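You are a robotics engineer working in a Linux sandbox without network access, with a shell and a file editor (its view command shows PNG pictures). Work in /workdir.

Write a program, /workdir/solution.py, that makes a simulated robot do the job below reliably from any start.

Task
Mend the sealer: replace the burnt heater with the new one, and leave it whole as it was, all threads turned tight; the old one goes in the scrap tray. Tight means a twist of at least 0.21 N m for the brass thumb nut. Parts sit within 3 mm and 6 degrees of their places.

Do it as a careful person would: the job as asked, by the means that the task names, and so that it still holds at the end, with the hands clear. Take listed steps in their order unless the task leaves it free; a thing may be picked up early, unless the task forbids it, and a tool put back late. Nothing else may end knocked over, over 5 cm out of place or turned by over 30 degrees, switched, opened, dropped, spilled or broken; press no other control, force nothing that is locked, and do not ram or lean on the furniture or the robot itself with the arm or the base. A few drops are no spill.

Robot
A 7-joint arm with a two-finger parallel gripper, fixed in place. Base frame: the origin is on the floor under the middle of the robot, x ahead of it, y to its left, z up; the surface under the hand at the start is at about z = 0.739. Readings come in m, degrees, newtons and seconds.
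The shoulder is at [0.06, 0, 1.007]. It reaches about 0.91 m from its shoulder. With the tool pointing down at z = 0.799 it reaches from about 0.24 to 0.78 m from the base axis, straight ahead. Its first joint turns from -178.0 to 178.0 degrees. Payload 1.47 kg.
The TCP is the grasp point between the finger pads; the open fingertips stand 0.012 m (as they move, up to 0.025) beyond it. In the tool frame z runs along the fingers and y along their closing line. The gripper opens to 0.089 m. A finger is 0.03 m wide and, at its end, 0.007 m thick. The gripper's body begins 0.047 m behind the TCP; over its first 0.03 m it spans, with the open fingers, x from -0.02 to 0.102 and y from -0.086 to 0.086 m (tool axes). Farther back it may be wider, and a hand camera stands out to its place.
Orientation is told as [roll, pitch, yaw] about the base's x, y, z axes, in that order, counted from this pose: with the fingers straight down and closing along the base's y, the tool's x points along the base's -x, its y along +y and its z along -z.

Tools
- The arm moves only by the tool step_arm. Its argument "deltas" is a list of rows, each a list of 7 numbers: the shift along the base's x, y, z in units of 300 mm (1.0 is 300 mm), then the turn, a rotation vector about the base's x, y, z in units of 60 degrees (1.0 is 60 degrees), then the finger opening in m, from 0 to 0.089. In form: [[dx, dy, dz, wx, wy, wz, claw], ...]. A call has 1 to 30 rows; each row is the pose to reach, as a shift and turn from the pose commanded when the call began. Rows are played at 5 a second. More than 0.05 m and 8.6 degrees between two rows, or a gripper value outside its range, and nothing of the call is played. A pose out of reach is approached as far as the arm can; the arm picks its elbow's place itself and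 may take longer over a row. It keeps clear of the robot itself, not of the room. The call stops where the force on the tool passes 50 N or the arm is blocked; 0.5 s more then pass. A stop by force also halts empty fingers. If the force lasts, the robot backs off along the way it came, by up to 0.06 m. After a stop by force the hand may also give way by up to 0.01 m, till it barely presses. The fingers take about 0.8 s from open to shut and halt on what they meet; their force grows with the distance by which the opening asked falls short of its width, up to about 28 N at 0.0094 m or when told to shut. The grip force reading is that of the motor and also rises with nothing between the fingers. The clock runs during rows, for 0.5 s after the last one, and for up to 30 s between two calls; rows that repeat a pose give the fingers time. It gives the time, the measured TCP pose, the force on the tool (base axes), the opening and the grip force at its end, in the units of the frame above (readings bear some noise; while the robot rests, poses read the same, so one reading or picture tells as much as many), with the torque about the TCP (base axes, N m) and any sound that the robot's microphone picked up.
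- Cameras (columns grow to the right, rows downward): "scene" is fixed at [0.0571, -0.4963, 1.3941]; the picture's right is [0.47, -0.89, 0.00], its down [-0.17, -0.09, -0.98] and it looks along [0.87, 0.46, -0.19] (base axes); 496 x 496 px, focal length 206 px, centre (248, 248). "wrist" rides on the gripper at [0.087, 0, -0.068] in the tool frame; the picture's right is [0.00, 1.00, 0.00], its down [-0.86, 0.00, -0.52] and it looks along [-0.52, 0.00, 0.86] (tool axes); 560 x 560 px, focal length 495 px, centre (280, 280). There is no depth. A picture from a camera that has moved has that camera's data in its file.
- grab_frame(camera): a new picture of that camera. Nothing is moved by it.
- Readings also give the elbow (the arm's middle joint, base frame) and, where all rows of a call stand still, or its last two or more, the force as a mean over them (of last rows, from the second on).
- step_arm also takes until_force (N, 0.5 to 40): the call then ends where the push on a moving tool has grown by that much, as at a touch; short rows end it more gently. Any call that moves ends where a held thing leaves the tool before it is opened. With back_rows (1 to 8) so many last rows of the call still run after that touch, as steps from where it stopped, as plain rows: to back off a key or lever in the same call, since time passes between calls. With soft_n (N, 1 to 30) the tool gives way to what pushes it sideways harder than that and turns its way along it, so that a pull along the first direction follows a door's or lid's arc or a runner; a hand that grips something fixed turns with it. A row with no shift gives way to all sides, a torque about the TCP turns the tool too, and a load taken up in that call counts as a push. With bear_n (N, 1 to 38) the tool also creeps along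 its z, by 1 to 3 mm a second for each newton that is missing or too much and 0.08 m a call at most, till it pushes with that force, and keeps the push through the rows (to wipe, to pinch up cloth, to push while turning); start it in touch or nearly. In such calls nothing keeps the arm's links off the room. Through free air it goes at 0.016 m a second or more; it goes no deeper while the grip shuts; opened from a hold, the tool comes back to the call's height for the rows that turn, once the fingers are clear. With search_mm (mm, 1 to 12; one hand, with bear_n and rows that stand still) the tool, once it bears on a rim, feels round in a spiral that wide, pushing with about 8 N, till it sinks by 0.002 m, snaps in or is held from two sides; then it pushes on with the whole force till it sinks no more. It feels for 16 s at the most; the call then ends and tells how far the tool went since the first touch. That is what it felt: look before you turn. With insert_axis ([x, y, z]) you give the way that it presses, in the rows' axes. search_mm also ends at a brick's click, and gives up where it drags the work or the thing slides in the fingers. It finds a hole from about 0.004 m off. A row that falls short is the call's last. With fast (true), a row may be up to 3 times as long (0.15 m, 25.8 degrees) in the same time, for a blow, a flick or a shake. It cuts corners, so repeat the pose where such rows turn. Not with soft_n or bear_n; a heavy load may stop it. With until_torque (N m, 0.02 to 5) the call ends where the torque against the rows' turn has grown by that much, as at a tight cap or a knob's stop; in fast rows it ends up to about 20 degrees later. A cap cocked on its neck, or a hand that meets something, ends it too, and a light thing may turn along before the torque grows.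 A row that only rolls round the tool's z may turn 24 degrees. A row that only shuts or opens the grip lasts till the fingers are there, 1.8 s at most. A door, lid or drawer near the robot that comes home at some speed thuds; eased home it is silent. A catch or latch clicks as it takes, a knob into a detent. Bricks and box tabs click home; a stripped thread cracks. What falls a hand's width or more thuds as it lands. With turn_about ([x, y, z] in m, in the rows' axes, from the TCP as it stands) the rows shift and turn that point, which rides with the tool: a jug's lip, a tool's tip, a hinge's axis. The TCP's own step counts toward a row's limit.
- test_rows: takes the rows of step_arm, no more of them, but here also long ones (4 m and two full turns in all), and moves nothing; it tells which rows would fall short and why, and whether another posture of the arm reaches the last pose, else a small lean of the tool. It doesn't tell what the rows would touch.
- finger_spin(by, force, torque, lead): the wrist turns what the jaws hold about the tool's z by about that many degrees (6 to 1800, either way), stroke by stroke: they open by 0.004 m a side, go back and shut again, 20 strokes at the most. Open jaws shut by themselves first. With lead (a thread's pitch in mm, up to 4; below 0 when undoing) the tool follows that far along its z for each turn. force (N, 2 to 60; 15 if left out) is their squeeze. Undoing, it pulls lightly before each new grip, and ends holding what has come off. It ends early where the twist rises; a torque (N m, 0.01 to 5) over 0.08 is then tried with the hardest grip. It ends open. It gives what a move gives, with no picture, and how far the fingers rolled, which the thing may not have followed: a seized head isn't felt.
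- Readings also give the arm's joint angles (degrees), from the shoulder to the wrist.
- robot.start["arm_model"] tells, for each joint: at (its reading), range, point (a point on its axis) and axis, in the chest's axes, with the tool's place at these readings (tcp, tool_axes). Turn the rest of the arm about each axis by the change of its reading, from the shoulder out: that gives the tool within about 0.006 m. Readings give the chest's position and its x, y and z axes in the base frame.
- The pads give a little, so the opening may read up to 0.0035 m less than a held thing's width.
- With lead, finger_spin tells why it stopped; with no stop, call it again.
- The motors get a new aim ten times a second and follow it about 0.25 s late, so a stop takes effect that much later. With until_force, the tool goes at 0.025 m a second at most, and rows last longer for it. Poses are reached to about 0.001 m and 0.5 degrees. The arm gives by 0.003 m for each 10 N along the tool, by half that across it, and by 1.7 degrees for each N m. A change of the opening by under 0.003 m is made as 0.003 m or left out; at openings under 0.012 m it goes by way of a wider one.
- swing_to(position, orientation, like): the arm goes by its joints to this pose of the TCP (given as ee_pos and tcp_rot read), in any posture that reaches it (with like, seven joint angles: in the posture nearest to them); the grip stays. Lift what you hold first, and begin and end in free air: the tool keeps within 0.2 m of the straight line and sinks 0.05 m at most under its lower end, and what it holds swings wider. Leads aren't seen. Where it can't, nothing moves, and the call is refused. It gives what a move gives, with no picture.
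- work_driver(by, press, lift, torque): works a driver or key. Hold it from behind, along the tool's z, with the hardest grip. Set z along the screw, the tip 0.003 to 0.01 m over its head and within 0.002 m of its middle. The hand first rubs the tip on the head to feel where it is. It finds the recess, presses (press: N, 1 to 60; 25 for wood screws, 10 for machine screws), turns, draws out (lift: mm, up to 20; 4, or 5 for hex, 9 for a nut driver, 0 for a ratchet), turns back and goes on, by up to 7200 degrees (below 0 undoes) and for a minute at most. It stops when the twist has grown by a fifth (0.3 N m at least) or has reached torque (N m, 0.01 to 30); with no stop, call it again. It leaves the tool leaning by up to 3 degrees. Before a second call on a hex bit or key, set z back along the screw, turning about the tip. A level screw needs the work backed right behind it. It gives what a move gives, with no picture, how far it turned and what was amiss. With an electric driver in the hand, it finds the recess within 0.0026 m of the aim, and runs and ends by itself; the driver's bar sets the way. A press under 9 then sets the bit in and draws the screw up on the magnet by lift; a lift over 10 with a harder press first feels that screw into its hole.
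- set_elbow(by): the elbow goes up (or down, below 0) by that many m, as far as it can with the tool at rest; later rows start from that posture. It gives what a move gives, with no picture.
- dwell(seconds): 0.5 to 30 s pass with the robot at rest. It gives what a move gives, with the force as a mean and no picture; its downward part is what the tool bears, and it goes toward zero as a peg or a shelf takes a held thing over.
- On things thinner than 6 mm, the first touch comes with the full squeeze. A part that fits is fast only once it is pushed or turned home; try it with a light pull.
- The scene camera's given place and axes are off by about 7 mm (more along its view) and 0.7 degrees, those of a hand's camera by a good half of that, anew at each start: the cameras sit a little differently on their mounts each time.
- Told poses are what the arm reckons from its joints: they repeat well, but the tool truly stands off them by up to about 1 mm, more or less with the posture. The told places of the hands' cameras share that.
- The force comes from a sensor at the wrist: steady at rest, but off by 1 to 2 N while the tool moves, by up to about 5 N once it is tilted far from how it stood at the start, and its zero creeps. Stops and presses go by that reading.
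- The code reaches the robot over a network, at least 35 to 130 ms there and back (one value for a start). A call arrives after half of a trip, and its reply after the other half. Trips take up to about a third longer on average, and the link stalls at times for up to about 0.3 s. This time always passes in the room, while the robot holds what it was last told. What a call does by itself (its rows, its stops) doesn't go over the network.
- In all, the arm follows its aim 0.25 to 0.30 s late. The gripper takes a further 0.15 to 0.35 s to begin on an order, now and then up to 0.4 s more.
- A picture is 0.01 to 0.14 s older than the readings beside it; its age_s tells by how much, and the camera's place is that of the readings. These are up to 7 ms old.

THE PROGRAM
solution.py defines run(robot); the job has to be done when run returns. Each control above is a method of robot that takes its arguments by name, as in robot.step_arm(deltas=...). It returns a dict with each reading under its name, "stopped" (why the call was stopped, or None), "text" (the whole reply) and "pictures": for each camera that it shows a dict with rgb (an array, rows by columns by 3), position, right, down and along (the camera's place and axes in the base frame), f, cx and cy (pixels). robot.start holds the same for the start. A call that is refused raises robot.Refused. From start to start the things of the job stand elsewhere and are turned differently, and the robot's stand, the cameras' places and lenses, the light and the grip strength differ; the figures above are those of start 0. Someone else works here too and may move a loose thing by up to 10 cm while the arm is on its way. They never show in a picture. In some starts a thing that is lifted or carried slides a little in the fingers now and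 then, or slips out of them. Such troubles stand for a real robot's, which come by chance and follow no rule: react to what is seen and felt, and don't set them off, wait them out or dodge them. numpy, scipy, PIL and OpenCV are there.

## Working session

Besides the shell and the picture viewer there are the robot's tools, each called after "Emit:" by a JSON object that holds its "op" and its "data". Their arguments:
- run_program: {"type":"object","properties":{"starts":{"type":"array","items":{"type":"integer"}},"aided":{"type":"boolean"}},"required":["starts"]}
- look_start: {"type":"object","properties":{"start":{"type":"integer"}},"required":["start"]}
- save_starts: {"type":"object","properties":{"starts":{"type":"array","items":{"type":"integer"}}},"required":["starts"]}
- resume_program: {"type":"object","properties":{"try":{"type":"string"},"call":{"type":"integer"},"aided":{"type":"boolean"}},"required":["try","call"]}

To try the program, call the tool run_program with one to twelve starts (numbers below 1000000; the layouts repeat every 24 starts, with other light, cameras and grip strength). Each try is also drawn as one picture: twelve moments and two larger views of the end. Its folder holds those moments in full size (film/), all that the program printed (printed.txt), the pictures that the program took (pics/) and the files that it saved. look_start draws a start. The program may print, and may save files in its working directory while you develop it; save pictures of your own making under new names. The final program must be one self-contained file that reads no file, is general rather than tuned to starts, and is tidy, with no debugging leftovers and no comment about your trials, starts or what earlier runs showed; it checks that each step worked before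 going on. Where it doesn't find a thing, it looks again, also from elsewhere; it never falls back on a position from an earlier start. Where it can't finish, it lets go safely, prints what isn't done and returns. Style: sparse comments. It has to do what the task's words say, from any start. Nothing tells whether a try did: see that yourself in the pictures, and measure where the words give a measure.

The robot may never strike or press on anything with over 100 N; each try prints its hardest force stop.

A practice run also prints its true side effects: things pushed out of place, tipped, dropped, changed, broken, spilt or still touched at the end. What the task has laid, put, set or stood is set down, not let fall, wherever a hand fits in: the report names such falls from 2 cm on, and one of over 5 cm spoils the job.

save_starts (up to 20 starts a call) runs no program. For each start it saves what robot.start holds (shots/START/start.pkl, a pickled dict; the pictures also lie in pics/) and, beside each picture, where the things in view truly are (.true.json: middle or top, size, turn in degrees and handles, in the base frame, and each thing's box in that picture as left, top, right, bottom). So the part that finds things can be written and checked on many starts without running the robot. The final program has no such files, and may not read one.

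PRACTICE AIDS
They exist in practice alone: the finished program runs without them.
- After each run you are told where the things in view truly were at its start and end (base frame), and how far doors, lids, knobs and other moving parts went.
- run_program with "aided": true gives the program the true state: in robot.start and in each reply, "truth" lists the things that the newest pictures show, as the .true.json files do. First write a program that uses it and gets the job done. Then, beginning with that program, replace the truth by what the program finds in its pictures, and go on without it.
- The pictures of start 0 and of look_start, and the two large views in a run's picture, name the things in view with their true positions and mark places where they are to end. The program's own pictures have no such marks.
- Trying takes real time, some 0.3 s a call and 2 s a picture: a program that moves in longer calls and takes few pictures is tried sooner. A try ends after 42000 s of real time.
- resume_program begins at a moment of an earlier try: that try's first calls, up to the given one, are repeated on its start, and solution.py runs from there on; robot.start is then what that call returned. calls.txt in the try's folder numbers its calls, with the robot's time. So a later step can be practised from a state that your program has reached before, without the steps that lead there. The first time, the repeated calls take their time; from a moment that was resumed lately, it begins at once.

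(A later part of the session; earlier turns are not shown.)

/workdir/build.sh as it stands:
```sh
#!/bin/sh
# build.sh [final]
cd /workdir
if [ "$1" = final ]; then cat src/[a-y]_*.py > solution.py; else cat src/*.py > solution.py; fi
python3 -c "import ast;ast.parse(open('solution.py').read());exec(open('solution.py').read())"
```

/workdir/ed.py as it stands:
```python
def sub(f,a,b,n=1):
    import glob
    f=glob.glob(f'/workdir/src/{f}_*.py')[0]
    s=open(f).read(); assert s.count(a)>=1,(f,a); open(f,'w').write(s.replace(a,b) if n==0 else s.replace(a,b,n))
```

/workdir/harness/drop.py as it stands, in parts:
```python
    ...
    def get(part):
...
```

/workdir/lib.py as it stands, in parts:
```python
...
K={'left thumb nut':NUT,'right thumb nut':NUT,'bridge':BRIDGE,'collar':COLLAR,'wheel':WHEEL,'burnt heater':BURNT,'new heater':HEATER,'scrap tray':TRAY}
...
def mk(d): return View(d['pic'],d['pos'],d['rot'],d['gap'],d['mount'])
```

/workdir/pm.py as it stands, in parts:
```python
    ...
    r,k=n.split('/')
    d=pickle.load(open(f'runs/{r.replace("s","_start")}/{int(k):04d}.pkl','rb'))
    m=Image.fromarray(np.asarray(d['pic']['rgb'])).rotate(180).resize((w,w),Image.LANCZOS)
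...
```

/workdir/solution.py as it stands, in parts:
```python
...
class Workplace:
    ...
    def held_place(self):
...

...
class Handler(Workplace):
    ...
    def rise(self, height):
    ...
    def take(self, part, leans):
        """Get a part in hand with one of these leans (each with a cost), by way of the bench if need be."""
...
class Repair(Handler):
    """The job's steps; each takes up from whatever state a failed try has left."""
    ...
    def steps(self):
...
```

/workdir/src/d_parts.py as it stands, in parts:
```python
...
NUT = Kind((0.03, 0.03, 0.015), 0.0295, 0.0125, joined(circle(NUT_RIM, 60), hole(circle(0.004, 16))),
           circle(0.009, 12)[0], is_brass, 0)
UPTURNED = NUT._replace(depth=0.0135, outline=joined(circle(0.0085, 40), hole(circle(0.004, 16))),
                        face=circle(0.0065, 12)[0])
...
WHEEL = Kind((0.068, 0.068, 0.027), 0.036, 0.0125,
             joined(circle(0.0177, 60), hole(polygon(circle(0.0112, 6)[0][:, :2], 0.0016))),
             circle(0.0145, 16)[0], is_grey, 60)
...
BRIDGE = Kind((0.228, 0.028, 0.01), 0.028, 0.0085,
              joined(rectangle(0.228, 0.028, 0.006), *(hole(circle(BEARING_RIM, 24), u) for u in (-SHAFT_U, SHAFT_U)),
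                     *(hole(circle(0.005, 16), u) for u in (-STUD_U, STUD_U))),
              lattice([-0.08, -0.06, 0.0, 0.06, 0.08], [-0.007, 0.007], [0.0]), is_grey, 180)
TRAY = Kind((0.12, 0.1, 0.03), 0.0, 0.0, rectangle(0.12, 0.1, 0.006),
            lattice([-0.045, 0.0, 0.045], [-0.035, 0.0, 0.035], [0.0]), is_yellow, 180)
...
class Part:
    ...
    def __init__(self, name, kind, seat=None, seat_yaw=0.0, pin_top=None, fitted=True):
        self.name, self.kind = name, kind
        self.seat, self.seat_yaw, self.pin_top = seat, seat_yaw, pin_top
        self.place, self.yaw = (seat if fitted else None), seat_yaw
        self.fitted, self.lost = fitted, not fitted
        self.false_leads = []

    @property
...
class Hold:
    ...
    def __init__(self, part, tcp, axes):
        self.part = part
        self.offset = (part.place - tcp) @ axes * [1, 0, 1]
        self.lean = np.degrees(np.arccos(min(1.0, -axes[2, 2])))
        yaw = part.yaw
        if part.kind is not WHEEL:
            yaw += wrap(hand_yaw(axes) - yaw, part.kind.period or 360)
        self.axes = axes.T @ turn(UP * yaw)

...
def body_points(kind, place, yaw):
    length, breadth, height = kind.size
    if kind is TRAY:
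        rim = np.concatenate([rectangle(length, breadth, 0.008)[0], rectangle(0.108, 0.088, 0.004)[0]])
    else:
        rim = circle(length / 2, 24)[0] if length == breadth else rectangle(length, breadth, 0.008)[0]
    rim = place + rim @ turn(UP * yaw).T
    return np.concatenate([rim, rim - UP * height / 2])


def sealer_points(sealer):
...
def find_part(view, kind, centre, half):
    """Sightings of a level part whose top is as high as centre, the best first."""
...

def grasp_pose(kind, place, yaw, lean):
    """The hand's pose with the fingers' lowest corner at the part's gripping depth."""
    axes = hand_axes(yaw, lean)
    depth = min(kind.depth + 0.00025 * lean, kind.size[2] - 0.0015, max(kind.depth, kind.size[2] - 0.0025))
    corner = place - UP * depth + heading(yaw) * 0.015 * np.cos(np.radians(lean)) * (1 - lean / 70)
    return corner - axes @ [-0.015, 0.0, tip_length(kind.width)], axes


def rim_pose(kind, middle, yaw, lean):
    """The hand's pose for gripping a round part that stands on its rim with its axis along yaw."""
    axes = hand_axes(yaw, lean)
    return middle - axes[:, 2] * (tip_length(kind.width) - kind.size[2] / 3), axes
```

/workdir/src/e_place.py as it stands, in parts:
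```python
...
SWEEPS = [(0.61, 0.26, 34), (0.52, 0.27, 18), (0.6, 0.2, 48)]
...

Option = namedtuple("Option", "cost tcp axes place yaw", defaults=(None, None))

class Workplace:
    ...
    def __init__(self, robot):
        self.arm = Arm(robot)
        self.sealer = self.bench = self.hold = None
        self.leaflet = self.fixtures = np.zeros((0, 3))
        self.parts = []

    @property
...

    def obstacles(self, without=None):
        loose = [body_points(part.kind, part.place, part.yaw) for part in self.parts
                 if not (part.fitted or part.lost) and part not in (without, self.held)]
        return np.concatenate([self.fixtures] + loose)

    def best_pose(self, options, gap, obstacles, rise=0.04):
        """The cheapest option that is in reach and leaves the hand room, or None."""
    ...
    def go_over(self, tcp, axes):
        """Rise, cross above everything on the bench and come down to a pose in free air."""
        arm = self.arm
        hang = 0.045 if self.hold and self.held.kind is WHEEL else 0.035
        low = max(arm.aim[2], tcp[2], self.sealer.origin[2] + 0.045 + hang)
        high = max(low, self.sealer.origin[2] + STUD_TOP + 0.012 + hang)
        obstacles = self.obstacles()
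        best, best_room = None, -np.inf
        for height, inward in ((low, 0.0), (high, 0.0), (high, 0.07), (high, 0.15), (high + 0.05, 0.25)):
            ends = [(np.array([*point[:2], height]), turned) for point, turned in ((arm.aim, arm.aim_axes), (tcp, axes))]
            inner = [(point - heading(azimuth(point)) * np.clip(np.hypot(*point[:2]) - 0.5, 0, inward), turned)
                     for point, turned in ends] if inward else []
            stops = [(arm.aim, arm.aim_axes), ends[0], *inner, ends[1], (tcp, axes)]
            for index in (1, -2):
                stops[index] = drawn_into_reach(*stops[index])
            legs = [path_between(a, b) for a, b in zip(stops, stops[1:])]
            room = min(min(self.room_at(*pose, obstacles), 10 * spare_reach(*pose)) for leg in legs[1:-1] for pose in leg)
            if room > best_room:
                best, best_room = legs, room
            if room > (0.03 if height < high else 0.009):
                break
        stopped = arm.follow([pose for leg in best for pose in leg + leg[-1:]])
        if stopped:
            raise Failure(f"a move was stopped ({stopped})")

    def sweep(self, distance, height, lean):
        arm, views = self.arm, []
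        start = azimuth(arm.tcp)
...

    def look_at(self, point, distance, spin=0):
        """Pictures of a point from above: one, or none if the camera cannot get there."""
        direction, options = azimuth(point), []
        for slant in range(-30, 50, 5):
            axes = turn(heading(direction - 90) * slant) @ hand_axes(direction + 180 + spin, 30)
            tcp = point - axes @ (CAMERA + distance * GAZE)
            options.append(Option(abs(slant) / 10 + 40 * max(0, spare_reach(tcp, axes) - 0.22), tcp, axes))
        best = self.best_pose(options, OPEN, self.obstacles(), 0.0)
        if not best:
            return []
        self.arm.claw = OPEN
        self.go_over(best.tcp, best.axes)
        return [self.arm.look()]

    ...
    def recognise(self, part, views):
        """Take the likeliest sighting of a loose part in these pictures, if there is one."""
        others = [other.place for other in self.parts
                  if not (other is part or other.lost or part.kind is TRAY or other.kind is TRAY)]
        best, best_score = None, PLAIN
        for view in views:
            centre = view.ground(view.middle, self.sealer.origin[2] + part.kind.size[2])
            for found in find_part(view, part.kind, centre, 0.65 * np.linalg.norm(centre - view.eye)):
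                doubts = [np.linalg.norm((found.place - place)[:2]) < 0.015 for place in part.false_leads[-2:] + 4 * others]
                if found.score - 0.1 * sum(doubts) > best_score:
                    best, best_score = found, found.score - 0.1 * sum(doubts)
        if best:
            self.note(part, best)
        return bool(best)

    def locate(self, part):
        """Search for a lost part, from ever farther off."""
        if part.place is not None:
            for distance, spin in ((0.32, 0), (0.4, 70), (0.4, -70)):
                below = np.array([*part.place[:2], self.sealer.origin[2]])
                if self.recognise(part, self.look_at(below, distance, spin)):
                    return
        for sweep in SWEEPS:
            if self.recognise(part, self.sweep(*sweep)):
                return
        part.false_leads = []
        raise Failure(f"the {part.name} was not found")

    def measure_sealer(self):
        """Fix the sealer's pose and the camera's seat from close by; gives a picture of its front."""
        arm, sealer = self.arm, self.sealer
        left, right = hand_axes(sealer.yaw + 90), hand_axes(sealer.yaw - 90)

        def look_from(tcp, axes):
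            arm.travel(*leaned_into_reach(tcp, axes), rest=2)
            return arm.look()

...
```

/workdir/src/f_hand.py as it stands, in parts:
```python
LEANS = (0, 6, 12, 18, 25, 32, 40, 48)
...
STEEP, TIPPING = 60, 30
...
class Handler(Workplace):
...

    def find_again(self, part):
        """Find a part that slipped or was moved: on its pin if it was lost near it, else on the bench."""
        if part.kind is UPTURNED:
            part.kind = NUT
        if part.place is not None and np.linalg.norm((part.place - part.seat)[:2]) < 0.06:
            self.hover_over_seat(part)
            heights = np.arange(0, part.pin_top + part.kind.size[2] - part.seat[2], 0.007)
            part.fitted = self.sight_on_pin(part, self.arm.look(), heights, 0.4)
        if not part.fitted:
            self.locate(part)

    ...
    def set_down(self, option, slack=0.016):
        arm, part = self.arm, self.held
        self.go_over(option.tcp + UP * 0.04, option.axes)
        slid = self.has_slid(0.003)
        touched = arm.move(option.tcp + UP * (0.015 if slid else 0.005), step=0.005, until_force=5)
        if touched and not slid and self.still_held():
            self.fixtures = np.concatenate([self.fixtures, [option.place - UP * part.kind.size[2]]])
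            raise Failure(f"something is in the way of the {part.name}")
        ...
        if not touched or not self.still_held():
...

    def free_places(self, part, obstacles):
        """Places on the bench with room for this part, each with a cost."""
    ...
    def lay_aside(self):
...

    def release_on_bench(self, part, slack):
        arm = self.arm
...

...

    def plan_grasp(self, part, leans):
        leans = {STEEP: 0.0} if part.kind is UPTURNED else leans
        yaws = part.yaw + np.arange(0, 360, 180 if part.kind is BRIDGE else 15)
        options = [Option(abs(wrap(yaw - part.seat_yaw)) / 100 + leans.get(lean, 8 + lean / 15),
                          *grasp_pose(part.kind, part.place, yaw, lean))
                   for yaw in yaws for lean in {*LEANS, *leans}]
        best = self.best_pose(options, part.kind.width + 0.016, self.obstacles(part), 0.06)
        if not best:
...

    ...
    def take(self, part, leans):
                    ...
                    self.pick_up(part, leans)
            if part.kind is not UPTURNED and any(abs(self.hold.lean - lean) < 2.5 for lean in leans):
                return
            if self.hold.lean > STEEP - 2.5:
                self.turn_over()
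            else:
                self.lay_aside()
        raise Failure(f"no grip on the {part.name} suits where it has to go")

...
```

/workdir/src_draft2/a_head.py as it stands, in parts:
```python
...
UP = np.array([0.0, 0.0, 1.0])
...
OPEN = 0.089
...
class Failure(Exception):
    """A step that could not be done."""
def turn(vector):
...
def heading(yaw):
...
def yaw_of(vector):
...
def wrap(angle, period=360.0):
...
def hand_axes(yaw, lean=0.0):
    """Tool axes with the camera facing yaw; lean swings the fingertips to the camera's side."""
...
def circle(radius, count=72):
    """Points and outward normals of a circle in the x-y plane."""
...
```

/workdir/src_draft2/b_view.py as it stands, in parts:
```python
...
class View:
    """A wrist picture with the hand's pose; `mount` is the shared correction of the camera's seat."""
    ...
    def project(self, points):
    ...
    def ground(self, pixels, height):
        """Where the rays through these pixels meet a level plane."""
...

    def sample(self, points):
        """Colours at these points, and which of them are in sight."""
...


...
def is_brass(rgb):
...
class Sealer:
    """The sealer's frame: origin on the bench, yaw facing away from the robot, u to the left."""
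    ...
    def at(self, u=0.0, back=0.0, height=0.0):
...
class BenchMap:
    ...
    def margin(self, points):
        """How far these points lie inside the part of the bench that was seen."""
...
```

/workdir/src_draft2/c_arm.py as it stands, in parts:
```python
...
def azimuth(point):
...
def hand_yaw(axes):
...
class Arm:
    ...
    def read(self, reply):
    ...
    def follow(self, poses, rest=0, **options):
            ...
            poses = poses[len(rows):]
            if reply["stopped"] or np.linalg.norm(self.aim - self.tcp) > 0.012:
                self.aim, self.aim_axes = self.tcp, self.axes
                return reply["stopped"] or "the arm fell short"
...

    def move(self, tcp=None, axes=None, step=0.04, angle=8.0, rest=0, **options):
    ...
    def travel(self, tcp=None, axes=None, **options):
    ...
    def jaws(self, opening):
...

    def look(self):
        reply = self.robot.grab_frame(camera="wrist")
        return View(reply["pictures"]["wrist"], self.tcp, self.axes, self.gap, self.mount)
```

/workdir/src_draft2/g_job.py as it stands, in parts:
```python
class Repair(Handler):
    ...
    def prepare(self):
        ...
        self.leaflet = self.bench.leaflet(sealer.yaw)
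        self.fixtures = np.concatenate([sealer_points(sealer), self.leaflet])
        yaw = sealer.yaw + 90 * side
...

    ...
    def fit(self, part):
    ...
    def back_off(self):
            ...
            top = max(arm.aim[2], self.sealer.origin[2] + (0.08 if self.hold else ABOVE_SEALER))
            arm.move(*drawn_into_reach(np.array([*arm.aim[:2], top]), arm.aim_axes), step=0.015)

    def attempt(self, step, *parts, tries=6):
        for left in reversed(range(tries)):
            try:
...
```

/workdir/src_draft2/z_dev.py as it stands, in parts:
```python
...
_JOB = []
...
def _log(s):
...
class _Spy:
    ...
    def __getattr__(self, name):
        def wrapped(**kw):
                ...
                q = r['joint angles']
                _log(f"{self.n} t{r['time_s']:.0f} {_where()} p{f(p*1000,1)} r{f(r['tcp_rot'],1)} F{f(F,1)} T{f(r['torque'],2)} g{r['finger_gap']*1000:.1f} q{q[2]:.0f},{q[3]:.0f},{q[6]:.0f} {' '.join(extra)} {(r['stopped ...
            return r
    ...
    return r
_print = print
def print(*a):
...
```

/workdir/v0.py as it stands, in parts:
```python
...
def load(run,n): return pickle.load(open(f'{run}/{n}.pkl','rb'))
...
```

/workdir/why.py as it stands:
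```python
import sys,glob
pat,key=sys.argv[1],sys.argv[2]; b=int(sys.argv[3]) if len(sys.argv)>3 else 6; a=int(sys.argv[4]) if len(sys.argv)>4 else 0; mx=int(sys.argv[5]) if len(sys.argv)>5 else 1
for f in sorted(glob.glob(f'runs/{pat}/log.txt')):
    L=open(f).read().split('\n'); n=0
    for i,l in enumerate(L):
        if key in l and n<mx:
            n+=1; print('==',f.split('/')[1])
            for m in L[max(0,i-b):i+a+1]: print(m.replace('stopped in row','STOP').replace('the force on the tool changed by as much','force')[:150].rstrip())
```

View /workdir/pics/m1.png

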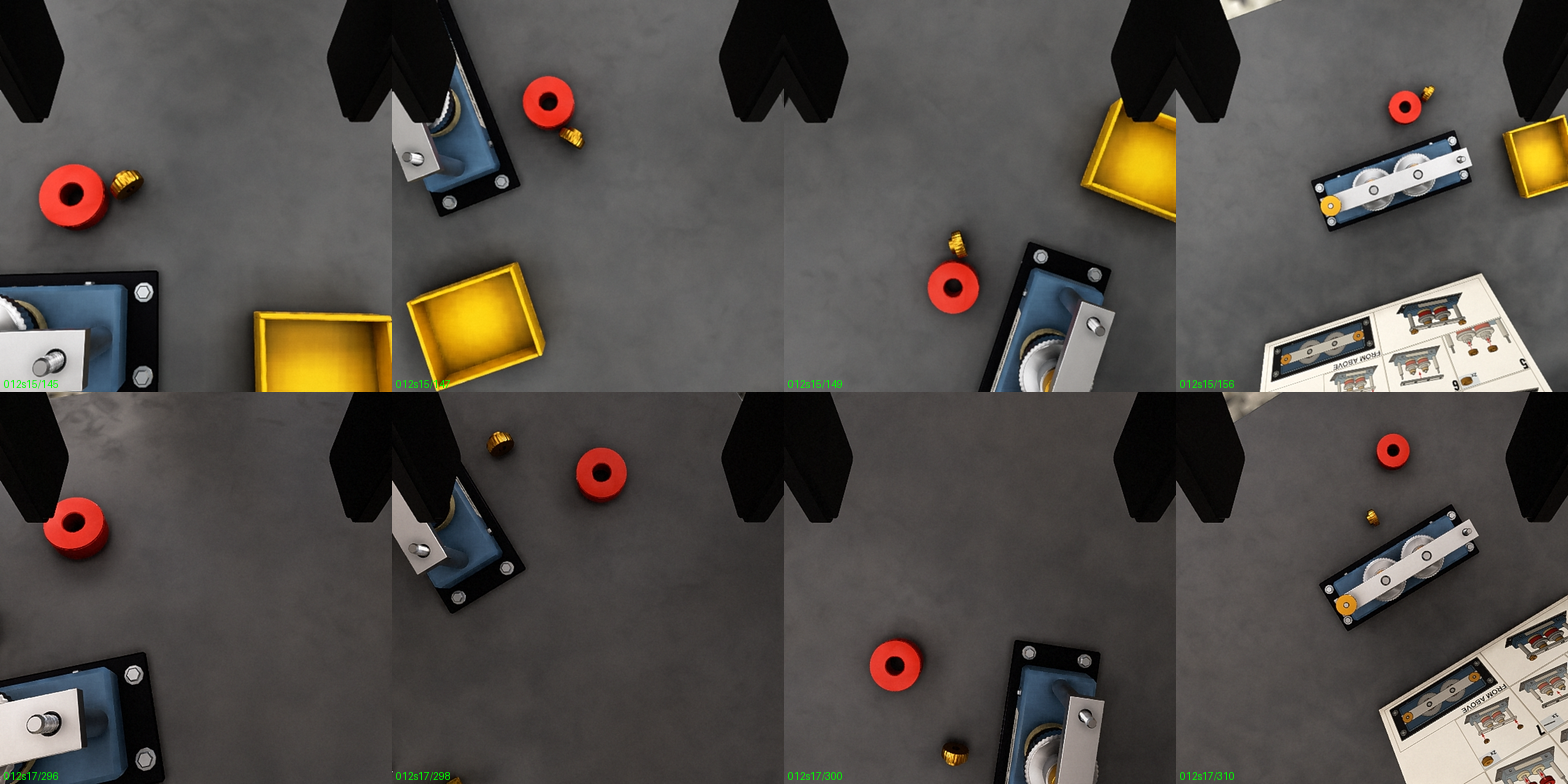

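```bash
cd /workdir && cat > e2.py <<'EOF'
from ed import sub
# arm
sub('c','''            if reply["stopped"] or np.linalg.norm(self.aim - self.tcp) > 0.012:
''','''            short = np.linalg.norm(self.aim - self.tcp) > 0.012 or self.aim_axes[:, 2] @ self.axes[:, 2] < 0.995
            if reply["stopped"] or short:
''')
sub('c','''    def look(self):
''','''    def raise_elbow(self):
        if abs(self.joints[2]) > 45:
            self.read(self.robot.set_elbow(by=0.25))

    def look(self):
''')
sub('e','''            raise Failure(f"a move was stopped ({stopped})")

    def sweep''','''            raise Failure(f"a move was stopped ({stopped})")
        arm.raise_elbow()

    def sweep''')
sub('g','''arm.aim_axes), step=0.015)

    def attempt''','''arm.aim_axes), step=0.015)
        arm.raise_elbow()

    def attempt''')
# view
sub('b','''    def sample(self, points):''','''    def shade(self, bodies):
        """The pixels that these bodies, each given as points, cover."""
        mask = np.zeros(self.cover.shape, np.uint8)
        for points in bodies:
            if len(points):
                cv2.fillConvexPoly(mask, cv2.convexHull(self.project(points).round().astype(np.int32)), 1)
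        return mask > 0

    def sample(self, points):''')
# parts
sub('d','''    return np.concatenate([rim, rim - UP * height / 2])
''','''    return np.concatenate([rim - UP * height * share for share in (0.0, 0.5, 1.0)])
''')
sub('d','''def grasp_pose(''','''def find_patches(view, kind, bench, known):
    """Unexplained patches of about a part's colour and size: the place and the pixels of each."""
    level = np.median(view.rgb)
    mask = kind.colour(view.rgb) & (np.abs(view.rgb - level).max(-1) > 0.4 * level)
    mask &= (view.cover == View.CLEAR) & ~ndimage.binary_dilation(view.shade(known), iterations=2)
    labels = ndimage.label(ndimage.binary_opening(ndimage.binary_closing(mask, iterations=2)))[0]
    patches = []
    for label in np.flatnonzero(np.bincount(labels.ravel())[1:] > 60) + 1:
        pixels = np.argwhere(labels == label)[:, ::-1]
        place = view.ground(pixels.mean(0), bench + kind.size[0] / 2)
        sides = np.sort(cv2.minAreaRect(pixels.astype(np.int32))[1]) * ((place - view.eye) @ view.axes[:, 2]) / view.focal
        if sides[0] > 0.25 * kind.size[0] and 0.6 < sides[1] / kind.size[0] < 1.4:
            patches.append((place, pixels))
    return patches


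def fit_tilted(kind, sights, place, bench):
    """Middle and axis of a round part resting on the bench that shows these patches, or None."""
    radius, half = kind.size[0] / 2, kind.size[2] / 2
    rings = [(radius, half), (radius, -half)]
    if kind is NUT:
        rings = [(radius, half), (radius, half - 0.01), (0.0085, -half)]
    elif kind is WHEEL:
        rings = [(kind.width / 2, half), (radius, 0.0), (radius, -half)]
    body = np.concatenate([circle(size, 36)[0] + UP * height for size, height in rings])
    directions = circle(1.0, 24)[0][:, :2].T
    extents = [(pixels @ directions).max(0) for _, pixels in sights]

    def pose(state):
        axes = turn(UP * state[2]) @ turn([0.0, state[3], 0.0])
        return np.array([*state[:2], bench - (body @ axes[2]).min()]), axes

    def misfit(state):
        middle, axes = pose(state)
        return np.concatenate([(view.project(middle + body @ axes.T) @ directions).max(0) - extent
                               for (view, _), extent in zip(sights, extents)])

    fits = [least_squares(misfit, [*place[:2], yaw, tilt], loss="soft_l1", x_scale=[0.001, 0.001, 4, 4], max_nfev=25)
            for yaw in range(10, 360, 60) for tilt in (30, 90, 150)]
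    best = min(fits, key=lambda fit: fit.cost)
    middle, axes = pose(best.x)
    return (middle, axes[:, 2]) if np.median(np.abs(best.fun)) < 2.5 else None


def grasp_pose(''')
sub('d','''        yaw = part.yaw
        if part.kind is not WHEEL:''','''        self.central = np.linalg.norm(grasp_pose(part.kind, part.place, hand_yaw(axes), self.lean)[0] - tcp) < 0.004
        yaw = part.yaw
        if part.kind is not WHEEL:''')
sub('d','''    """The hand's pose for gripping a round part that stands on its rim with its axis along yaw."""''','''    """The hand's pose with the fingertips just past the middle of a part that does not lie flat."""''')
# place
sub('e','''    def obstacles(self, without=None):
        loose = [body_points(part.kind, part.place, part.yaw) for part in self.parts
                 if not (part.fitted or part.lost) and part not in (without, self.held)]
        return np.concatenate([self.fixtures] + loose)
''','''    def bodies(self, without=None):
        loose = [body_points(part.kind, part.place, part.yaw) for part in self.parts
                 if not (part.fitted or part.lost) and part not in (without, self.held)]
        return self.fixtures + loose

    def obstacles(self, without=None):
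        return np.concatenate(self.bodies(without))
''')
sub('e','''        self.leaflet = self.fixtures = np.zeros((0, 3))
        self.parts = []
''','''        self.leaflet = np.zeros((0, 3))
        self.fixtures, self.parts = [], []
''')
sub('f','''self.fixtures = np.concatenate([self.fixtures, [option.place - UP * part.kind.size[2]]])''','''self.fixtures.append(np.array([option.place - UP * part.kind.size[2]]))''')
sub('g','''np.concatenate([sealer_points(sealer), self.leaflet])''','''[sealer_points(sealer), self.leaflet]''')
sub('e','''distance, spin=0):''','''distance, spin=0, lean=30):''')
sub('e','''hand_axes(direction + 180 + spin, 30)''','''hand_axes(direction + 180 + spin, lean)''')
sub('e','''            for found in find_part(view, part.kind, centre, 0.65 * np.linalg.norm(centre - view.eye)):
                doubts = [np.linalg.norm((found.place - place)[:2]) < 0.015 for place in part.false_leads[-2:] + 4 * others]
                if found.score - 0.1 * sum(doubts) > best_score:
                    best, best_score = found, found.score - 0.1 * sum(doubts)
''','''            hidden = view.shade(self.fixtures)
            for found in find_part(view, part.kind, centre, 0.65 * np.linalg.norm(centre - view.eye)):
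                doubts = [np.linalg.norm((found.place - place)[:2]) < 0.015 for place in part.false_leads[-2:] + 4 * others]
                column, row = view.project(found.place).astype(int).clip(0, len(hidden) - 1)
                score = found.score - 0.1 * sum(doubts) - 0.25 * hidden[row, column]
                if score > best_score:
                    best, best_score = found, score
''')
s=open('src/e_place.py').read()
a=s.index('    def locate(self, part):'); b=s.index('    def measure_sealer')
s=s[:a]+'''    def search(self, part):
        """Sets of pictures in which a lost part may show, from ever farther off."""
        if part.place is not None:
            below = np.array([*part.place[:2], self.sealer.origin[2]])
            for distance, spin in ((0.32, 0), (0.4, 70), (0.4, -70)):
                yield self.look_at(below, distance, spin)
        for sweep in SWEEPS:
            yield self.sweep(*sweep)

    def find_tilted(self, part, views):
        """Middle and axis of a round part that does not lie flat, after a closer look at it; or None."""
        if part.kind is BRIDGE or part.kind is TRAY:
            return None
        bench, known = self.sealer.origin[2], self.bodies(part)
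        for place in [place for view in views for place, _ in find_patches(view, part.kind, bench, known)]:
            if self.bench.margin(place) == 0 or any(np.linalg.norm(place - old) < 0.02 for old in part.ruled_out):
                continue
            sights = []
            for spin, lean in ((-80, 5), (0, 30), (80, 5)):
                for view in self.look_at(place, 0.24, spin, lean):
                    sights += [(view, pixels) for seen, pixels in find_patches(view, part.kind, bench, known)
                               if np.linalg.norm(seen - place) < 0.02][:1]
            pose = len(sights) > 1 and fit_tilted(part.kind, sights, place, bench)
            if pose:
                return pose
            part.ruled_out.append(place)
        return None

'''+s[b:]
open('src/e_place.py','w').write(s)
sub('d','''        self.false_leads = []
''','''        self.false_leads, self.ruled_out = [], []
''')
# hand
sub('f','''    def find_again(self, part):''','''    def locate(self, part, rounds=4):
        """Find a part on the bench, laying it flat first if it is not."""
        part.ruled_out = []
        for views in self.search(part):
            if self.recognise(part, views):
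                return
            tilted = rounds and self.find_tilted(part, views)
            if tilted:
                self.lay_flat(part, *tilted)
                return self.locate(part, rounds - 1)
        part.false_leads = []
        raise Failure(f"the {part.name} was not found")

    def find_again(self, part):''')
s=open('src/f_hand.py').read()
a=s.index('    def release_on_bench'); b=s.index('    def plan_grasp')
s=s[:a]+'''    def put_tilted(self, part, offset, height, leans, slack):
        """Lower a part, with its middle at this offset in the hand, onto a place with room for these leans."""
        arm, obstacles, options = self.arm, self.obstacles(part), []
        gap = arm.gap + 0.02
        for place, cost in sorted(self.free_places(part, obstacles), key=lambda free: free[1])[:120]:
            middle = place + UP * (height - part.kind.size[2])
            for yaw in azimuth(place) + np.array([-110, -80, 80, 110]):
                twist = abs(wrap(yaw - hand_yaw(arm.axes)))
                first, *later = [Option(cost + twist / 100, middle - hand_axes(yaw, lean) @ offset, hand_axes(yaw, lean),
                                        middle, yaw) for lean in leans]
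                if all(self.best_pose([option], gap, obstacles) for option in later):
                    options.append(first)
        best = self.best_pose(options, gap, obstacles)
        if not best:
            raise Failure(f"there is no room to turn the {part.name}")
        self.go_over(best.tcp + UP * 0.04, best.axes)
        part.place = best.place
        arm.travel(best.tcp + UP * 0.01, step=0.012, rest=1)
        if not arm.move(best.tcp - UP * 0.03, step=0.001, until_force=3):
            raise Failure(f"the {part.name} was not set down")
        self.hold, part.lost = None, True
        arm.jaws(arm.gap + slack)
        arm.travel(arm.aim + UP * 0.002)
        return best

    def tip_down(self, part, middle, lean):
        """Grip the part whose middle is between the fingers and put it down with the hand at this lean."""
        arm = self.arm
        arm.jaws(0.0)
        part.place = middle
        if arm.gap < 0.006:
            raise Failure(f"the {part.name} was not gripped")
        offset = (middle - arm.tcp) @ arm.axes * [1, 0, 1]
        arm.travel(arm.aim + UP * 0.03, step=0.015)
        self.put_tilted(part, offset, part.kind.size[0] / 2, [lean], 0.02)
        arm.travel(arm.aim + UP * 0.05, step=0.02)

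    def lay_flat(self, part, middle, axis):
        """Take a tilted part to a free place, and turn it as level as the grip allows."""
        arm, options = self.arm, []
        for yaw in yaw_of(axis) + np.arange(0, 360, 90):
            tilt = wrap(np.degrees(np.arctan2(axis @ heading(yaw), axis[2])) - 30, 180) + 30
            for lean in LEANS:
                last = np.clip(lean - tilt, -TIPPING, TIPPING)
                left = (hand_axes(yaw, last) @ hand_axes(yaw, lean).T @ axis)[2]
                cost = lean / 30 + 12 * (1 - abs(left)) + (left < 0)
                for shift in (0.0, -0.006, 0.006):
                    pose = rim_pose(part.kind, middle + heading(yaw) * shift, yaw, lean)
                    options.append(Option(cost + 300 * abs(shift), *pose, lean=last))
        arm.claw = min(part.kind.size[0] + 0.014, OPEN)
        best = self.best_pose(options, arm.claw, self.obstacles(part), 0.05)
        if not best:
            raise Failure(f"the hand cannot get at the {part.name}")
        self.go_over(best.tcp + UP * 0.05, best.axes)
        if arm.move(best.tcp, step=0.003, until_force=5):
            arm.travel(arm.aim + UP * 0.002)
        self.tip_down(part, middle, best.lean)

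    def turn_over(self):
        """Right the held nut: stand it on its rim, grip it anew and tip it onto its boss."""
        nut = self.held
        disc = self.hold.offset - 0.01 * self.hold.axes[:, 2]
        stood = self.put_tilted(nut, disc, NUT.size[0] / 2, [STEEP - 90, TIPPING], 0.007)
        nut.kind = NUT
        self.arm.travel(*rim_pose(NUT, stood.place, stood.yaw, TIPPING), angle=6, rest=2)
        self.tip_down(nut, stood.place, -TIPPING)
        self.locate(nut)

'''+s[b:]
a=s.index('        options = [Option(abs(wrap(yaw - part.seat_yaw)) / 100'); b=s.index('        best = self.best_pose(options, part.kind.width + 0.016')
s=s[:a]+'''        options = []
        for yaw in yaws:
            shifts = [0 * UP, heading(yaw) * 0.007, heading(yaw) * -0.007, UP * part.kind.depth * 0.55]
            for lean in {*LEANS, *leans}:
                cost = abs(wrap(yaw - part.seat_yaw)) / 100 + leans.get(lean, 8 + lean / 15)
                options += [Option(cost + 14 * shift.any(), *grasp_pose(part.kind, part.place + shift, yaw, lean))
                            for shift in shifts]
'''+s[b:]
open('src/f_hand.py','w').write(s)
sub('f','''        if not best:
            raise Failure(f"the hand cannot get at the {part.name}")
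        return best.tcp, best.axes''','''        if not best:
            part.lost = True
            part.false_leads.append(part.place)
            raise Failure(f"the hand cannot get at the {part.name}")
        return best.tcp, best.axes''')
sub('f','''            if part.kind is not UPTURNED and any(abs(self.hold.lean - lean) < 2.5 for lean in leans):
                return
            if self.hold.lean > STEEP - 2.5:
                self.turn_over()
            else:
                self.lay_aside()
''','''            wanted = [STEEP] if part.kind is UPTURNED else leans
            if not (self.hold.central and any(abs(self.hold.lean - lean) < 2.5 for lean in wanted)):
                self.lay_aside()
            elif part.kind is UPTURNED:
                self.turn_over()
            else:
                return
''')
sub('e','''"cost tcp axes place yaw", defaults=(None, None))''','''"cost tcp axes place yaw lean", defaults=(None, None, None))''')
sub('z','''_print = print''','''_ft = fit_tilted
def fit_tilted(kind, sights, place, bench):
    r = _ft(kind, sights, place, bench); S = _JOB[0].sealer; M = np.array([heading(S.yaw + 90), heading(S.yaw), UP])
    _log(f'   TILTED {len(sights)} at {np.round(M @ (place - S.origin) * 1000)} ' + (f'{np.round(M @ (r[0] - S.origin) * 1000, 1)} axis {np.round(M @ r[1], 2)}' if r else 'None'))
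    return r
_print = print''')
sub('z','''q{q[2]:.0f},{q[3]:.0f},{q[6]:.0f}''','''q{f(q,0)}''')
EOF
python3 e2.py && ./build.sh && cat > t7.py <<'EOF'
from lib import *
for i in '012s15/145 012s15/147 012s15/149 012s15/156 012s17/296 012s17/298 012s17/300 012s17/310'.split():
    r,k=i.split('/'); d=pickle.load(open(f'runs/{r.replace("s","_start")}/{int(k):04d}.pkl','rb'))
    v=mk(d); S=Sealer(*d['sealer']); M=np.array([heading(S.yaw+90),heading(S.yaw),UP])
    known=[sealer_points(S)]+[body_points(K[n],p,y) for n,(p,y,f) in d['parts'].items() if not f and n!=d['part']]
    t=time.time(); P=find_patches(v,NUT,S.origin[2],known); t=time.time()-t
    print(i,round(t,2),[np.round(M@(p-S.origin)*1000) for p,_ in P])
    for p,px in P[:1]:
        t=time.time(); r=fit_tilted(NUT,[(v,px)],p,S.origin[2]); print('   ',round(time.time()-t,2),r and (M@(r[0]-S.origin)*1000,M@r[1]))
EOF
python3 t7.py
```

```text
012s15/145 0.03 [array([ 111., -127.,   15.])]
    0.13 (array([ 110.8 , -126.5 ,   16.28]), array([ 0.48,  0.85, -0.22]))
012s15/147 0.03 [array([ 110., -125.,   15.])]
    0.13 (array([ 109.47, -125.57,   15.12]), array([ 0.62,  0.78, -0.02]))
012s15/149 0.03 [array([ 111., -125.,   15.])]
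    0.13 (array([ 109.79, -125.45,   15.06]), array([ 0.61,  0.79, -0.01]))
012s15/156 0.03 [array([  9., 394.,  15.]), array([-291.,  245.,   15.]), array([-149.,  247.,   15.]), array([ 112., -124.,   15.])]
    0.13 None
012s17/296 0.03 []
012s17/298 0.03 [array([ -1., -98.,  15.])]
    0.13 (array([  0.06, -98.09,  16.77]), array([ 0.9 ,  0.02, -0.44]))
012s17/300 0.03 [array([  -0., -101.,   15.])]
    0.13 (array([   0.86, -100.84,   16.77]), array([ 0.9 ,  0.06, -0.42]))
012s17/310 0.03 [array([-45., 381.,  15.]), array([-127.,  237.,   15.]), array([ 13., 235.,  15.]), array([   3., -100.,   15.])]
    0.14 None
```

```bash
cd /workdir && cat > t8.py <<'EOF'
from lib import *
from PIL import Image
T=[]
for i,c in (('012s15/145',(110,-126)),('012s15/147',(110,-126)),('012s17/298',(3,-100)),('012s17/300',(3,-100))):
    r,k=i.split('/'); d=pickle.load(open(f'runs/{r.replace("s","_start")}/{int(k):04d}.pkl','rb'))
    v=mk(d); S=Sealer(*d['sealer']); p=v.project(S.at(c[0]/1000,c[1]/1000,.015)).astype(int)
    w=v.rgb[p[1]-35:p[1]+35,p[0]-35:p[0]+35]; level=np.median(v.rgb)
    r_,g,b=np.moveaxis(w,-1,0)
    m1=is_brass(w)&(np.abs(w-level).max(-1)>0.4*level)
    m2=(is_brass(w)|(r_>b*1.5+2)&(g>0.42*r_))&(np.abs(w-level).max(-1)>0.4*level)
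    T.append(np.vstack([255*(w.clip(0,255)/255)**0.6,255*np.dstack([m1]*3),255*np.dstack([m2]*3)]))
    print(level,w[18:55:4,35].round().astype(int).tolist())
Image.fromarray(np.hstack(T).astype(np.uint8)).resize((1120,840),Image.NEAREST).save('pics/m2.png')
EOF
python3 t8.py
```

```text
90.95088 [[25, 13, 3], [23, 11, 3], [31, 16, 3], [86, 52, 6], [166, 109, 6], [231, 175, 43], [233, 176, 40], [248, 200, 62], [126, 81, 5], [79, 73, 71]]
91.740166 [[36, 36, 36], [31, 24, 16], [210, 177, 72], [248, 207, 62], [250, 199, 56], [210, 152, 24], [223, 165, 39], [148, 100, 22], [48, 43, 40], [47, 45, 44]]
60.07798 [[13, 6, 2], [14, 6, 2], [21, 6, 2], [23, 11, 4], [27, 7, 0], [215, 186, 61], [221, 178, 51], [146, 102, 13], [62, 44, 14], [53, 52, 52]]
67.98021 [[61, 60, 60], [61, 30, 2], [141, 94, 24], [214, 163, 60], [221, 170, 58], [35, 13, 0], [21, 9, 4], [8, 3, 1], [14, 6, 1], [11, 9, 6]]
```

View /workdir/pics/m2.png

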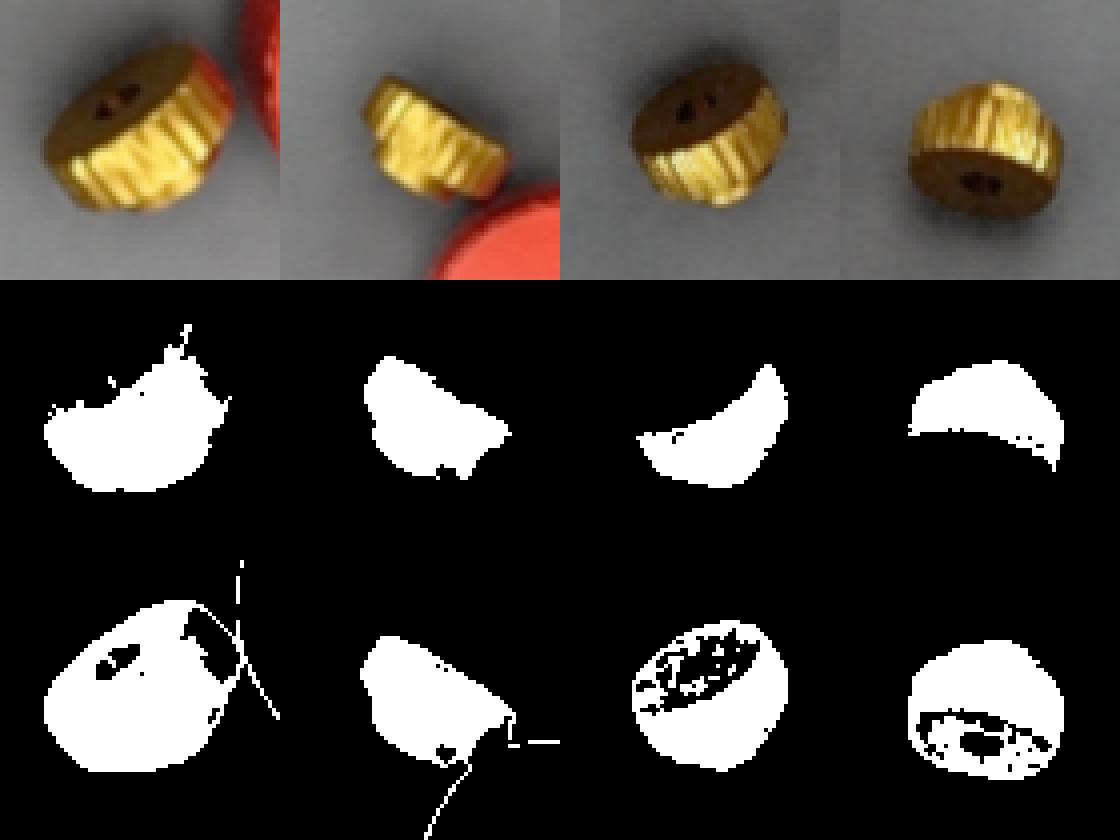

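```bash
cd /workdir && cat > e3.py <<'EOF'
from ed import sub
sub('d','''    level = np.median(view.rgb)
    mask = kind.colour(view.rgb) & (np.abs(view.rgb - level).max(-1) > 0.4 * level)
''','''    level, tinted = np.median(view.rgb), kind.colour(view.rgb)
    warm = view.rgb[..., 0] > 1.5 * view.rgb[..., 2] + 2
    mask = (tinted | warm) & (np.abs(view.rgb - level).max(-1) > 0.4 * level)
''')
sub('d','''        if sides[0] > 0.25 * kind.size[0] and 0.6 < sides[1] / kind.size[0] < 1.4:''','''        narrow, wide = sides / kind.size[0]
        if narrow > 0.25 and 0.6 < wide < 1.4 and tinted[labels == label].mean() > 0.2:''')
EOF
python3 e3.py; python3 t7.py | head -12
cat > harness/drop.py <<'EOF'

# ---- harness: let a part fall, then get it back ----
_TN={'left thumb nut':'brass thumb nut','right thumb nut':'brass thumb nut','bridge':'bearing bridge','collar':'bronze wheel collar','wheel':'knurled fin wheel','burnt heater':'burnt heater','new heater':'heater'}
def _truth(job, part, tag):
    S = job.sealer; M = np.array([heading(S.yaw + 90), heading(S.yaw), UP])
    for cam in ('scene', 'wrist'):
        r = job.arm.robot.grab_frame(camera=cam)
        ts = [t for t in r.get('truth') or [] if t['name'] == _TN[part.name] and t['centre'][2] < S.origin[2] + 0.055]
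        if ts: break
    _log(f'TRUTH {tag} {part.name} ' + str([(np.round(M @ (t['centre'] - S.origin) * 1000).tolist(), t['tilt']) for t in ts]))
    return ts
def _run(robot):
    job = Repair(robot); arm = job.arm
    job.attempt(job.prepare, tries=3)
    rng = np.random.default_rng(int(abs(job.sealer.origin[0]) * 1e6))
    out = []
    def get(part):
        if job.hold: job.lay_aside()
        if part.lost: job.find_again(part)
        job.take(part, {0: 0.0})
    def drop(part, lo, hi):
        get(part)
        job.rise(0.09)
        arm.travel(arm.aim, hand_axes(hand_yaw(arm.aim_axes), rng.uniform(lo, hi)), rest=1)
        job.rise(rng.uniform(0.1, 0.16))
        part.place, part.lost, job.hold = job.held_place(), True, None
        arm.jaws(0.08); robot.dwell(seconds=3)
    for step in job.steps()[:NSTEPS]:
        job.attempt(*step[1:])
    for name in ORDER:
        part = [p for p in job.parts if p.name == name][0]
        if part.lost: continue
        try:
            job.attempt(drop, part, 30, 70, tries=3)
            out.append(name[:6] + str([t['tilt'] for t in _truth(job, part, 'fell')]))
            job.attempt(get, part, tries=3)
            out[-1] += str([t['tilt'] for t in _truth(job, part, 'held')])
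            job.attempt(job.remove, part)
        except Failure as e:
            out.append(str(e))
    _print(*out)
EOF
./build.sh && cat harness/drop.py >> solution.py && echo "NSTEPS=4; ORDER=['collar','left thumb nut','new heater','collar','right thumb nut','new heater','collar','left thumb nut']" >> solution.py && python3 -c "exec(open('solution.py').read())"
```

```text
012s15/145 0.03 [array([ 110., -124.,   15.])]
    0.1 (array([ 109.47, -124.96,   16.35]), array([ 0.47,  0.61, -0.63]))
012s15/147 0.03 [array([ 110., -125.,   15.])]
    0.1 (array([ 108.97, -125.42,   15.07]), array([0.62, 0.79, 0.03]))
012s15/149 0.03 [array([ 110., -125.,   15.])]
    0.1 (array([ 109.06, -124.92,   15.03]), array([0.62, 0.78, 0.01]))
012s15/156 0.03 [array([  9., 394.,  15.]), array([-291.,  245.,   15.]), array([-149.,  247.,   15.]), array([ 111., -123.,   15.])]
    0.12 None
012s17/296 0.03 []
012s17/298 0.03 [array([  4., -98.,  15.])]
    0.11 (array([  1.71, -98.12,  14.99]), array([ 0.6 ,  0.01, -0.8 ]))
012s17/300 0.03 [array([   5., -101.,   15.])]
```

Emit:
{"op": "run_program", "data": {"starts": [15,17,19,20], "aided": true}}

```text
start 15: the program ran to its end; ended at 853 s after 478 calls; force stops 0; side effects: none; picture: runs/013_start15/film.png
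truly, at the start (base frame, m): insulating washer middle [0.524, 0.448, 0.784], turned -33.0 degrees; insulating washer middle [0.582, 0.411, 0.784], turned -33.0 degrees; heater middle [0.434, 0.369, 0.75], turned -116.0 degrees; heater middle [0.582, 0.411, 0.8], turned -33.0 degrees; knurled fin wheel middle [0.524, 0.448, 0.825], turned -33.0 degrees; knurled fin wheel middle [0.582, 0.411, 0.825], turned -33.0 degrees; bronze wheel collar middle [0.524, 0.448, 0.844], turned -33.0 degrees; bronze wheel collar middle [0.582, 0.411, 0.844], turned -33.0 degrees; bearing bridge middle [0.553, 0.43, 0.856], turned -33.0 degrees; brass thumb nut middle [0.468, 0.483, 0.869], turned -33.0 degrees; brass thumb nut middle [0.637, 0.376, 0.869], turned -33.0 degrees; burnt heater middle [0.523, 0.448, 0.8], turned -33.0 degrees; scrap tray top [0.355, 0.613, 0.743], turned -125.0 degrees
truly, at the end (base frame, m): 
Trying again: the fingers met something at the collar
Trying again: the collar is not where it was
collar[155] the collar is not where it was left t[180, 0][0, 0] new he[0][0] right [0, 180][0, 0] new he[154][180] left t[0, 0][]

start 17: the program ran to its end; ended at 878 s after 547 calls; force stops 0; side effects: none; picture: runs/013_start17/film.png
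truly, at the start (base frame, m): insulating washer middle [0.623, -0.283, 0.794], turned -93.0 degrees; insulating washer middle [0.619, -0.351, 0.794], turned -93.0 degrees; heater middle [0.448, -0.215, 0.76], turned 103.0 degrees; heater middle [0.619, -0.351, 0.81], turned -93.0 degrees; knurled fin wheel middle [0.623, -0.283, 0.835], turned -93.0 degrees; knurled fin wheel middle [0.619, -0.351, 0.835], turned -93.0 degrees; bronze wheel collar middle [0.623, -0.283, 0.854], turned -93.0 degrees; bronze wheel collar middle [0.619, -0.351, 0.854], turned -93.0 degrees; bearing bridge middle [0.621, -0.317, 0.866], turned -93.0 degrees; brass thumb nut middle [0.626, -0.217, 0.879], turned -93.0 degrees; brass thumb nut middle [0.615, -0.417, 0.879], turned -93.0 degrees; burnt heater middle [0.623, -0.282, 0.81], turned -93.0 degrees; scrap tray top [0.83, 0.032, 0.753], turned -93.0 degrees
truly, at the end (base frame, m): heater middle [0.466, -0.229, 0.76], turned 106.0 degrees; knurled fin wheel middle [0.623, -0.283, 0.835], turned -93.0 degrees; knurled fin wheel middle [0.619, -0.351, 0.835], turned -93.0 degrees; bronze wheel collar middle [0.635, -0.058, 0.755], turned -1.0 degrees; bronze wheel collar middle [0.619, -0.351, 0.854], turned -93.0 degrees; bearing bridge middle [0.378, -0.384, 0.754], turned -93.0 degrees; brass thumb nut middle [0.532, -0.112, 0.757], turned 38.0 degrees; brass thumb nut middle [0.472, -0.47, 0.757], turned 138.0 degrees; scrap tray top [0.83, 0.032, 0.753], turned -93.0 degrees; scrap tray middle [0.83, 0.032, 0.764], turned -93.0 degrees; leaflet middle [0.919, -0.286, 0.882], turned -92.0 degrees
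Trying again: a move was stopped (stopped in row 4: the held thing left the tool; the commanded pose is now th
collar[0][0] left t[][0, 0] new he[0][0] collar[180][180] right [0][0, 0] new he[0][0] collar[0][0] left t[][0, 0]

start 19: the program ran to its end; ended at 848 s after 497 calls; force stops 0; side effects: none; picture: runs/013_start19/film.png
truly, at the start (base frame, m): insulating washer middle [0.669, -0.16, 0.788], turned -82.0 degrees; insulating washer middle [0.678, -0.228, 0.788], turned -82.0 degrees; heater middle [0.498, -0.149, 0.754], turned 40.0 degrees; heater middle [0.678, -0.228, 0.804], turned -82.0 degrees; knurled fin wheel middle [0.669, -0.16, 0.828], turned -82.0 degrees; knurled fin wheel middle [0.678, -0.228, 0.828], turned -82.0 degrees; bearing bridge middle [0.673, -0.194, 0.86], turned -82.0 degrees; brass thumb nut middle [0.66, -0.095, 0.872], turned -82.0 degrees; brass thumb nut middle [0.687, -0.293, 0.872], turned -82.0 degrees; burnt heater middle [0.669, -0.16, 0.804], turned -82.0 degrees; scrap tray top [0.812, 0.188, 0.747], turned -82.0 degrees
truly, at the end (base frame, m): 
Trying again: the hand cannot get at the collar
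Trying again: the hand cannot get at the collar
collar[180] the hand cannot get at the collar left t[180, 0][0, 0] new he[][180] right [][0, 0] new he[180][180] left t[][]

start 20: the program ran to its end; ended at 849 s after 490 calls; force stops 0; side effects: none; picture: runs/013_start20/film.png
truly, at the start (base frame, m): insulating washer middle [0.624, 0.277, 0.78], turned -50.0 degrees; insulating washer middle [0.669, 0.224, 0.78], turned -50.0 degrees; heater middle [0.474, 0.42, 0.746], turned -54.0 degrees; heater middle [0.669, 0.224, 0.796], turned -50.0 degrees; knurled fin wheel middle [0.624, 0.277, 0.82], turned -50.0 degrees; knurled fin wheel middle [0.669, 0.224, 0.82], turned -50.0 degrees; bearing bridge middle [0.646, 0.25, 0.852], turned -50.0 degrees; brass thumb nut middle [0.581, 0.327, 0.864], turned -50.0 degrees; brass thumb nut middle [0.711, 0.174, 0.864], turned -50.0 degrees; burnt heater middle [0.624, 0.277, 0.796], turned -50.0 degrees; scrap tray top [0.557, 0.648, 0.739], turned -50.0 degrees
truly, at the end (base frame, m): heater middle [0.477, 0.449, 0.746], turned -174.0 degrees; knurled fin wheel middle [0.624, 0.277, 0.82], turned -50.0 degrees; knurled fin wheel middle [0.669, 0.224, 0.82], turned -50.0 degrees; bronze wheel collar middle [0.372, 0.202, 0.741], turned -99.0 degrees; bronze wheel collar middle [0.669, 0.224, 0.84], turned -50.0 degrees; bearing bridge middle [0.524, 0.147, 0.74], turned -50.0 degrees; brass thumb nut middle [0.441, 0.338, 0.743], turned -126.0 degrees; scrap tray top [0.557, 0.648, 0.739], turned -50.0 degrees; scrap tray middle [0.557, 0.648, 0.75], turned -50.0 degrees; leaflet middle [0.866, 0.372, 0.868], turned -38.0 degrees
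Trying again: the left thumb nut was not gripped
collar[0][0] left t[180][0] new he[0][0] collar[][180] right [][] new he[0][] collar[0][0] left t[0][0]
```

```bash
cd /workdir; for s in 15 17 19 20; do echo == $s; grep -E 'TRUTH fell|TILTED|PRINT' runs/013_start$s/log.txt | cut -c1-120 | grep -v '\[\]$' | head -n -1; done; python3 why.py '013_start1[59]' 'TRUTH fell collar' 0 24 1 | grep -E 'LOOK|FIND|==|PRINT'
```

```text
== 15
TRUTH fell collar [([93.0, -197.0, 12.0], 155)]
PRINT Trying again: the fingers met something at the collar
PRINT Trying again: the collar is not where it was
TRUTH fell left thumb nut [([172.0, -154.0, 8.0], 180), ([-180.0, -120.0, 8.0], 0)]
TRUTH fell new heater [([52.0, -174.0, 11.0], 0)]
TRUTH fell right thumb nut [([179.0, -120.0, 8.0], 0), ([-362.0, -125.0, 8.0], 180)]
TRUTH fell new heater [([186.0, -129.0, 22.0], 154)]
   TILTED 3 at [ 187. -129.   27.] [ 184.9 -127.6   20.6] axis [-0.31  0.21 -0.93]
== 17
TRUTH fell collar [([174.0, 0.0, 6.0], 0)]
TRUTH fell new heater [([41.0, -176.0, 11.0], 0)]
TRUTH fell collar [([158.0, 3.0, 6.0], 180)]
TRUTH fell right thumb nut [([-202.0, -140.0, 8.0], 0)]
TRUTH fell new heater [([27.0, -164.0, 11.0], 0)]
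TRUTH fell collar [([315.0, 12.0, 6.0], 0)]
== 19
TRUTH fell collar [([132.0, -1.0, 12.0], 180)]
PRINT Trying again: the hand cannot get at the collar
PRINT Trying again: the hand cannot get at the collar
TRUTH fell left thumb nut [([223.0, -100.0, 7.0], 180), ([-160.0, -140.0, 7.0], 0)]
== 20
TRUTH fell collar [([1.0, -235.0, 6.0], 0)]
TRUTH fell left thumb nut [([195.0, -120.0, 7.0], 180)]
PRINT Trying again: the left thumb nut was not gripped
TRUTH fell new heater [([195.0, -48.0, 11.0], 0)]
TRUTH fell new heater [([206.0, -1.0, 11.0], 0)]
TRUTH fell collar [([15.0, -261.0, 6.0], 0)]
== 013_start15
225 LOOK get.find_again.locate.search.look_at collar
   FIND 0.75 [-14.8 118.9  -1.1] y0.0 | 0.61 [68.4 34.1  6. ] y0.0
227 LOOK get.take.pick_up.sight collar
   FIND 0.70 [-0.7 -4.9 -0.2] y0.0
229 LOOK get.take.pick_up.sight collar
   FIND 0.50 [-1.7 -0.2 -0. ] y0.0
PRINT Trying again: the fingers met something at the collar
235 LOOK get.find_again.locate.search.look_at collar
   FIND 0.83 [-4.   1.3 -0.4] y0.0 | 0.56 [ 45.9 -99.2   4.4] y0.0
237 LOOK get.take.pick_up.sight collar
   FIND 0.50 [-2.4 -0.7 -0. ] y0.0
PRINT Trying again: the collar is not where it was
== 013_start19
225 LOOK get.find_again.locate.search.look_at collar
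   FIND 0.86 [ -3.9 123.1  -2.1] y0.0 | 0.58 [-95.7  56.4 -45.3] y0.0
PRINT Trying again: the hand cannot get at the collar
229 LOOK get.find_again.locate.search.look_at collar
   FIND 0.88 [-4.9  0.7 -2.3] y0.0 | 0.59 [-107.2  -43.1  -49.5] y0.0
PRINT Trying again: the hand cannot get at the collar
233 LOOK get.find_again.locate.search.look_at collar
   FIND 0.91 [-4.9  2.2 -2.3] y0.0 | 0.57 [-107.3  -41.7  -49.6] y0.0
235 LOOK get.find_again.locate.search.look_at collar
   FIND 0.91 [-4.8  3.4 -2.8] y0.0 | 0.70 [  -2.1 -117.8   -1.4] y0.0
237 LOOK get.find_again.locate.search.look_at collar
   FIND 0.90 [-4.7  2.7 -2.7] y0.0 | 0.73 [-73.9  93.3 -43. ] y0.0
```

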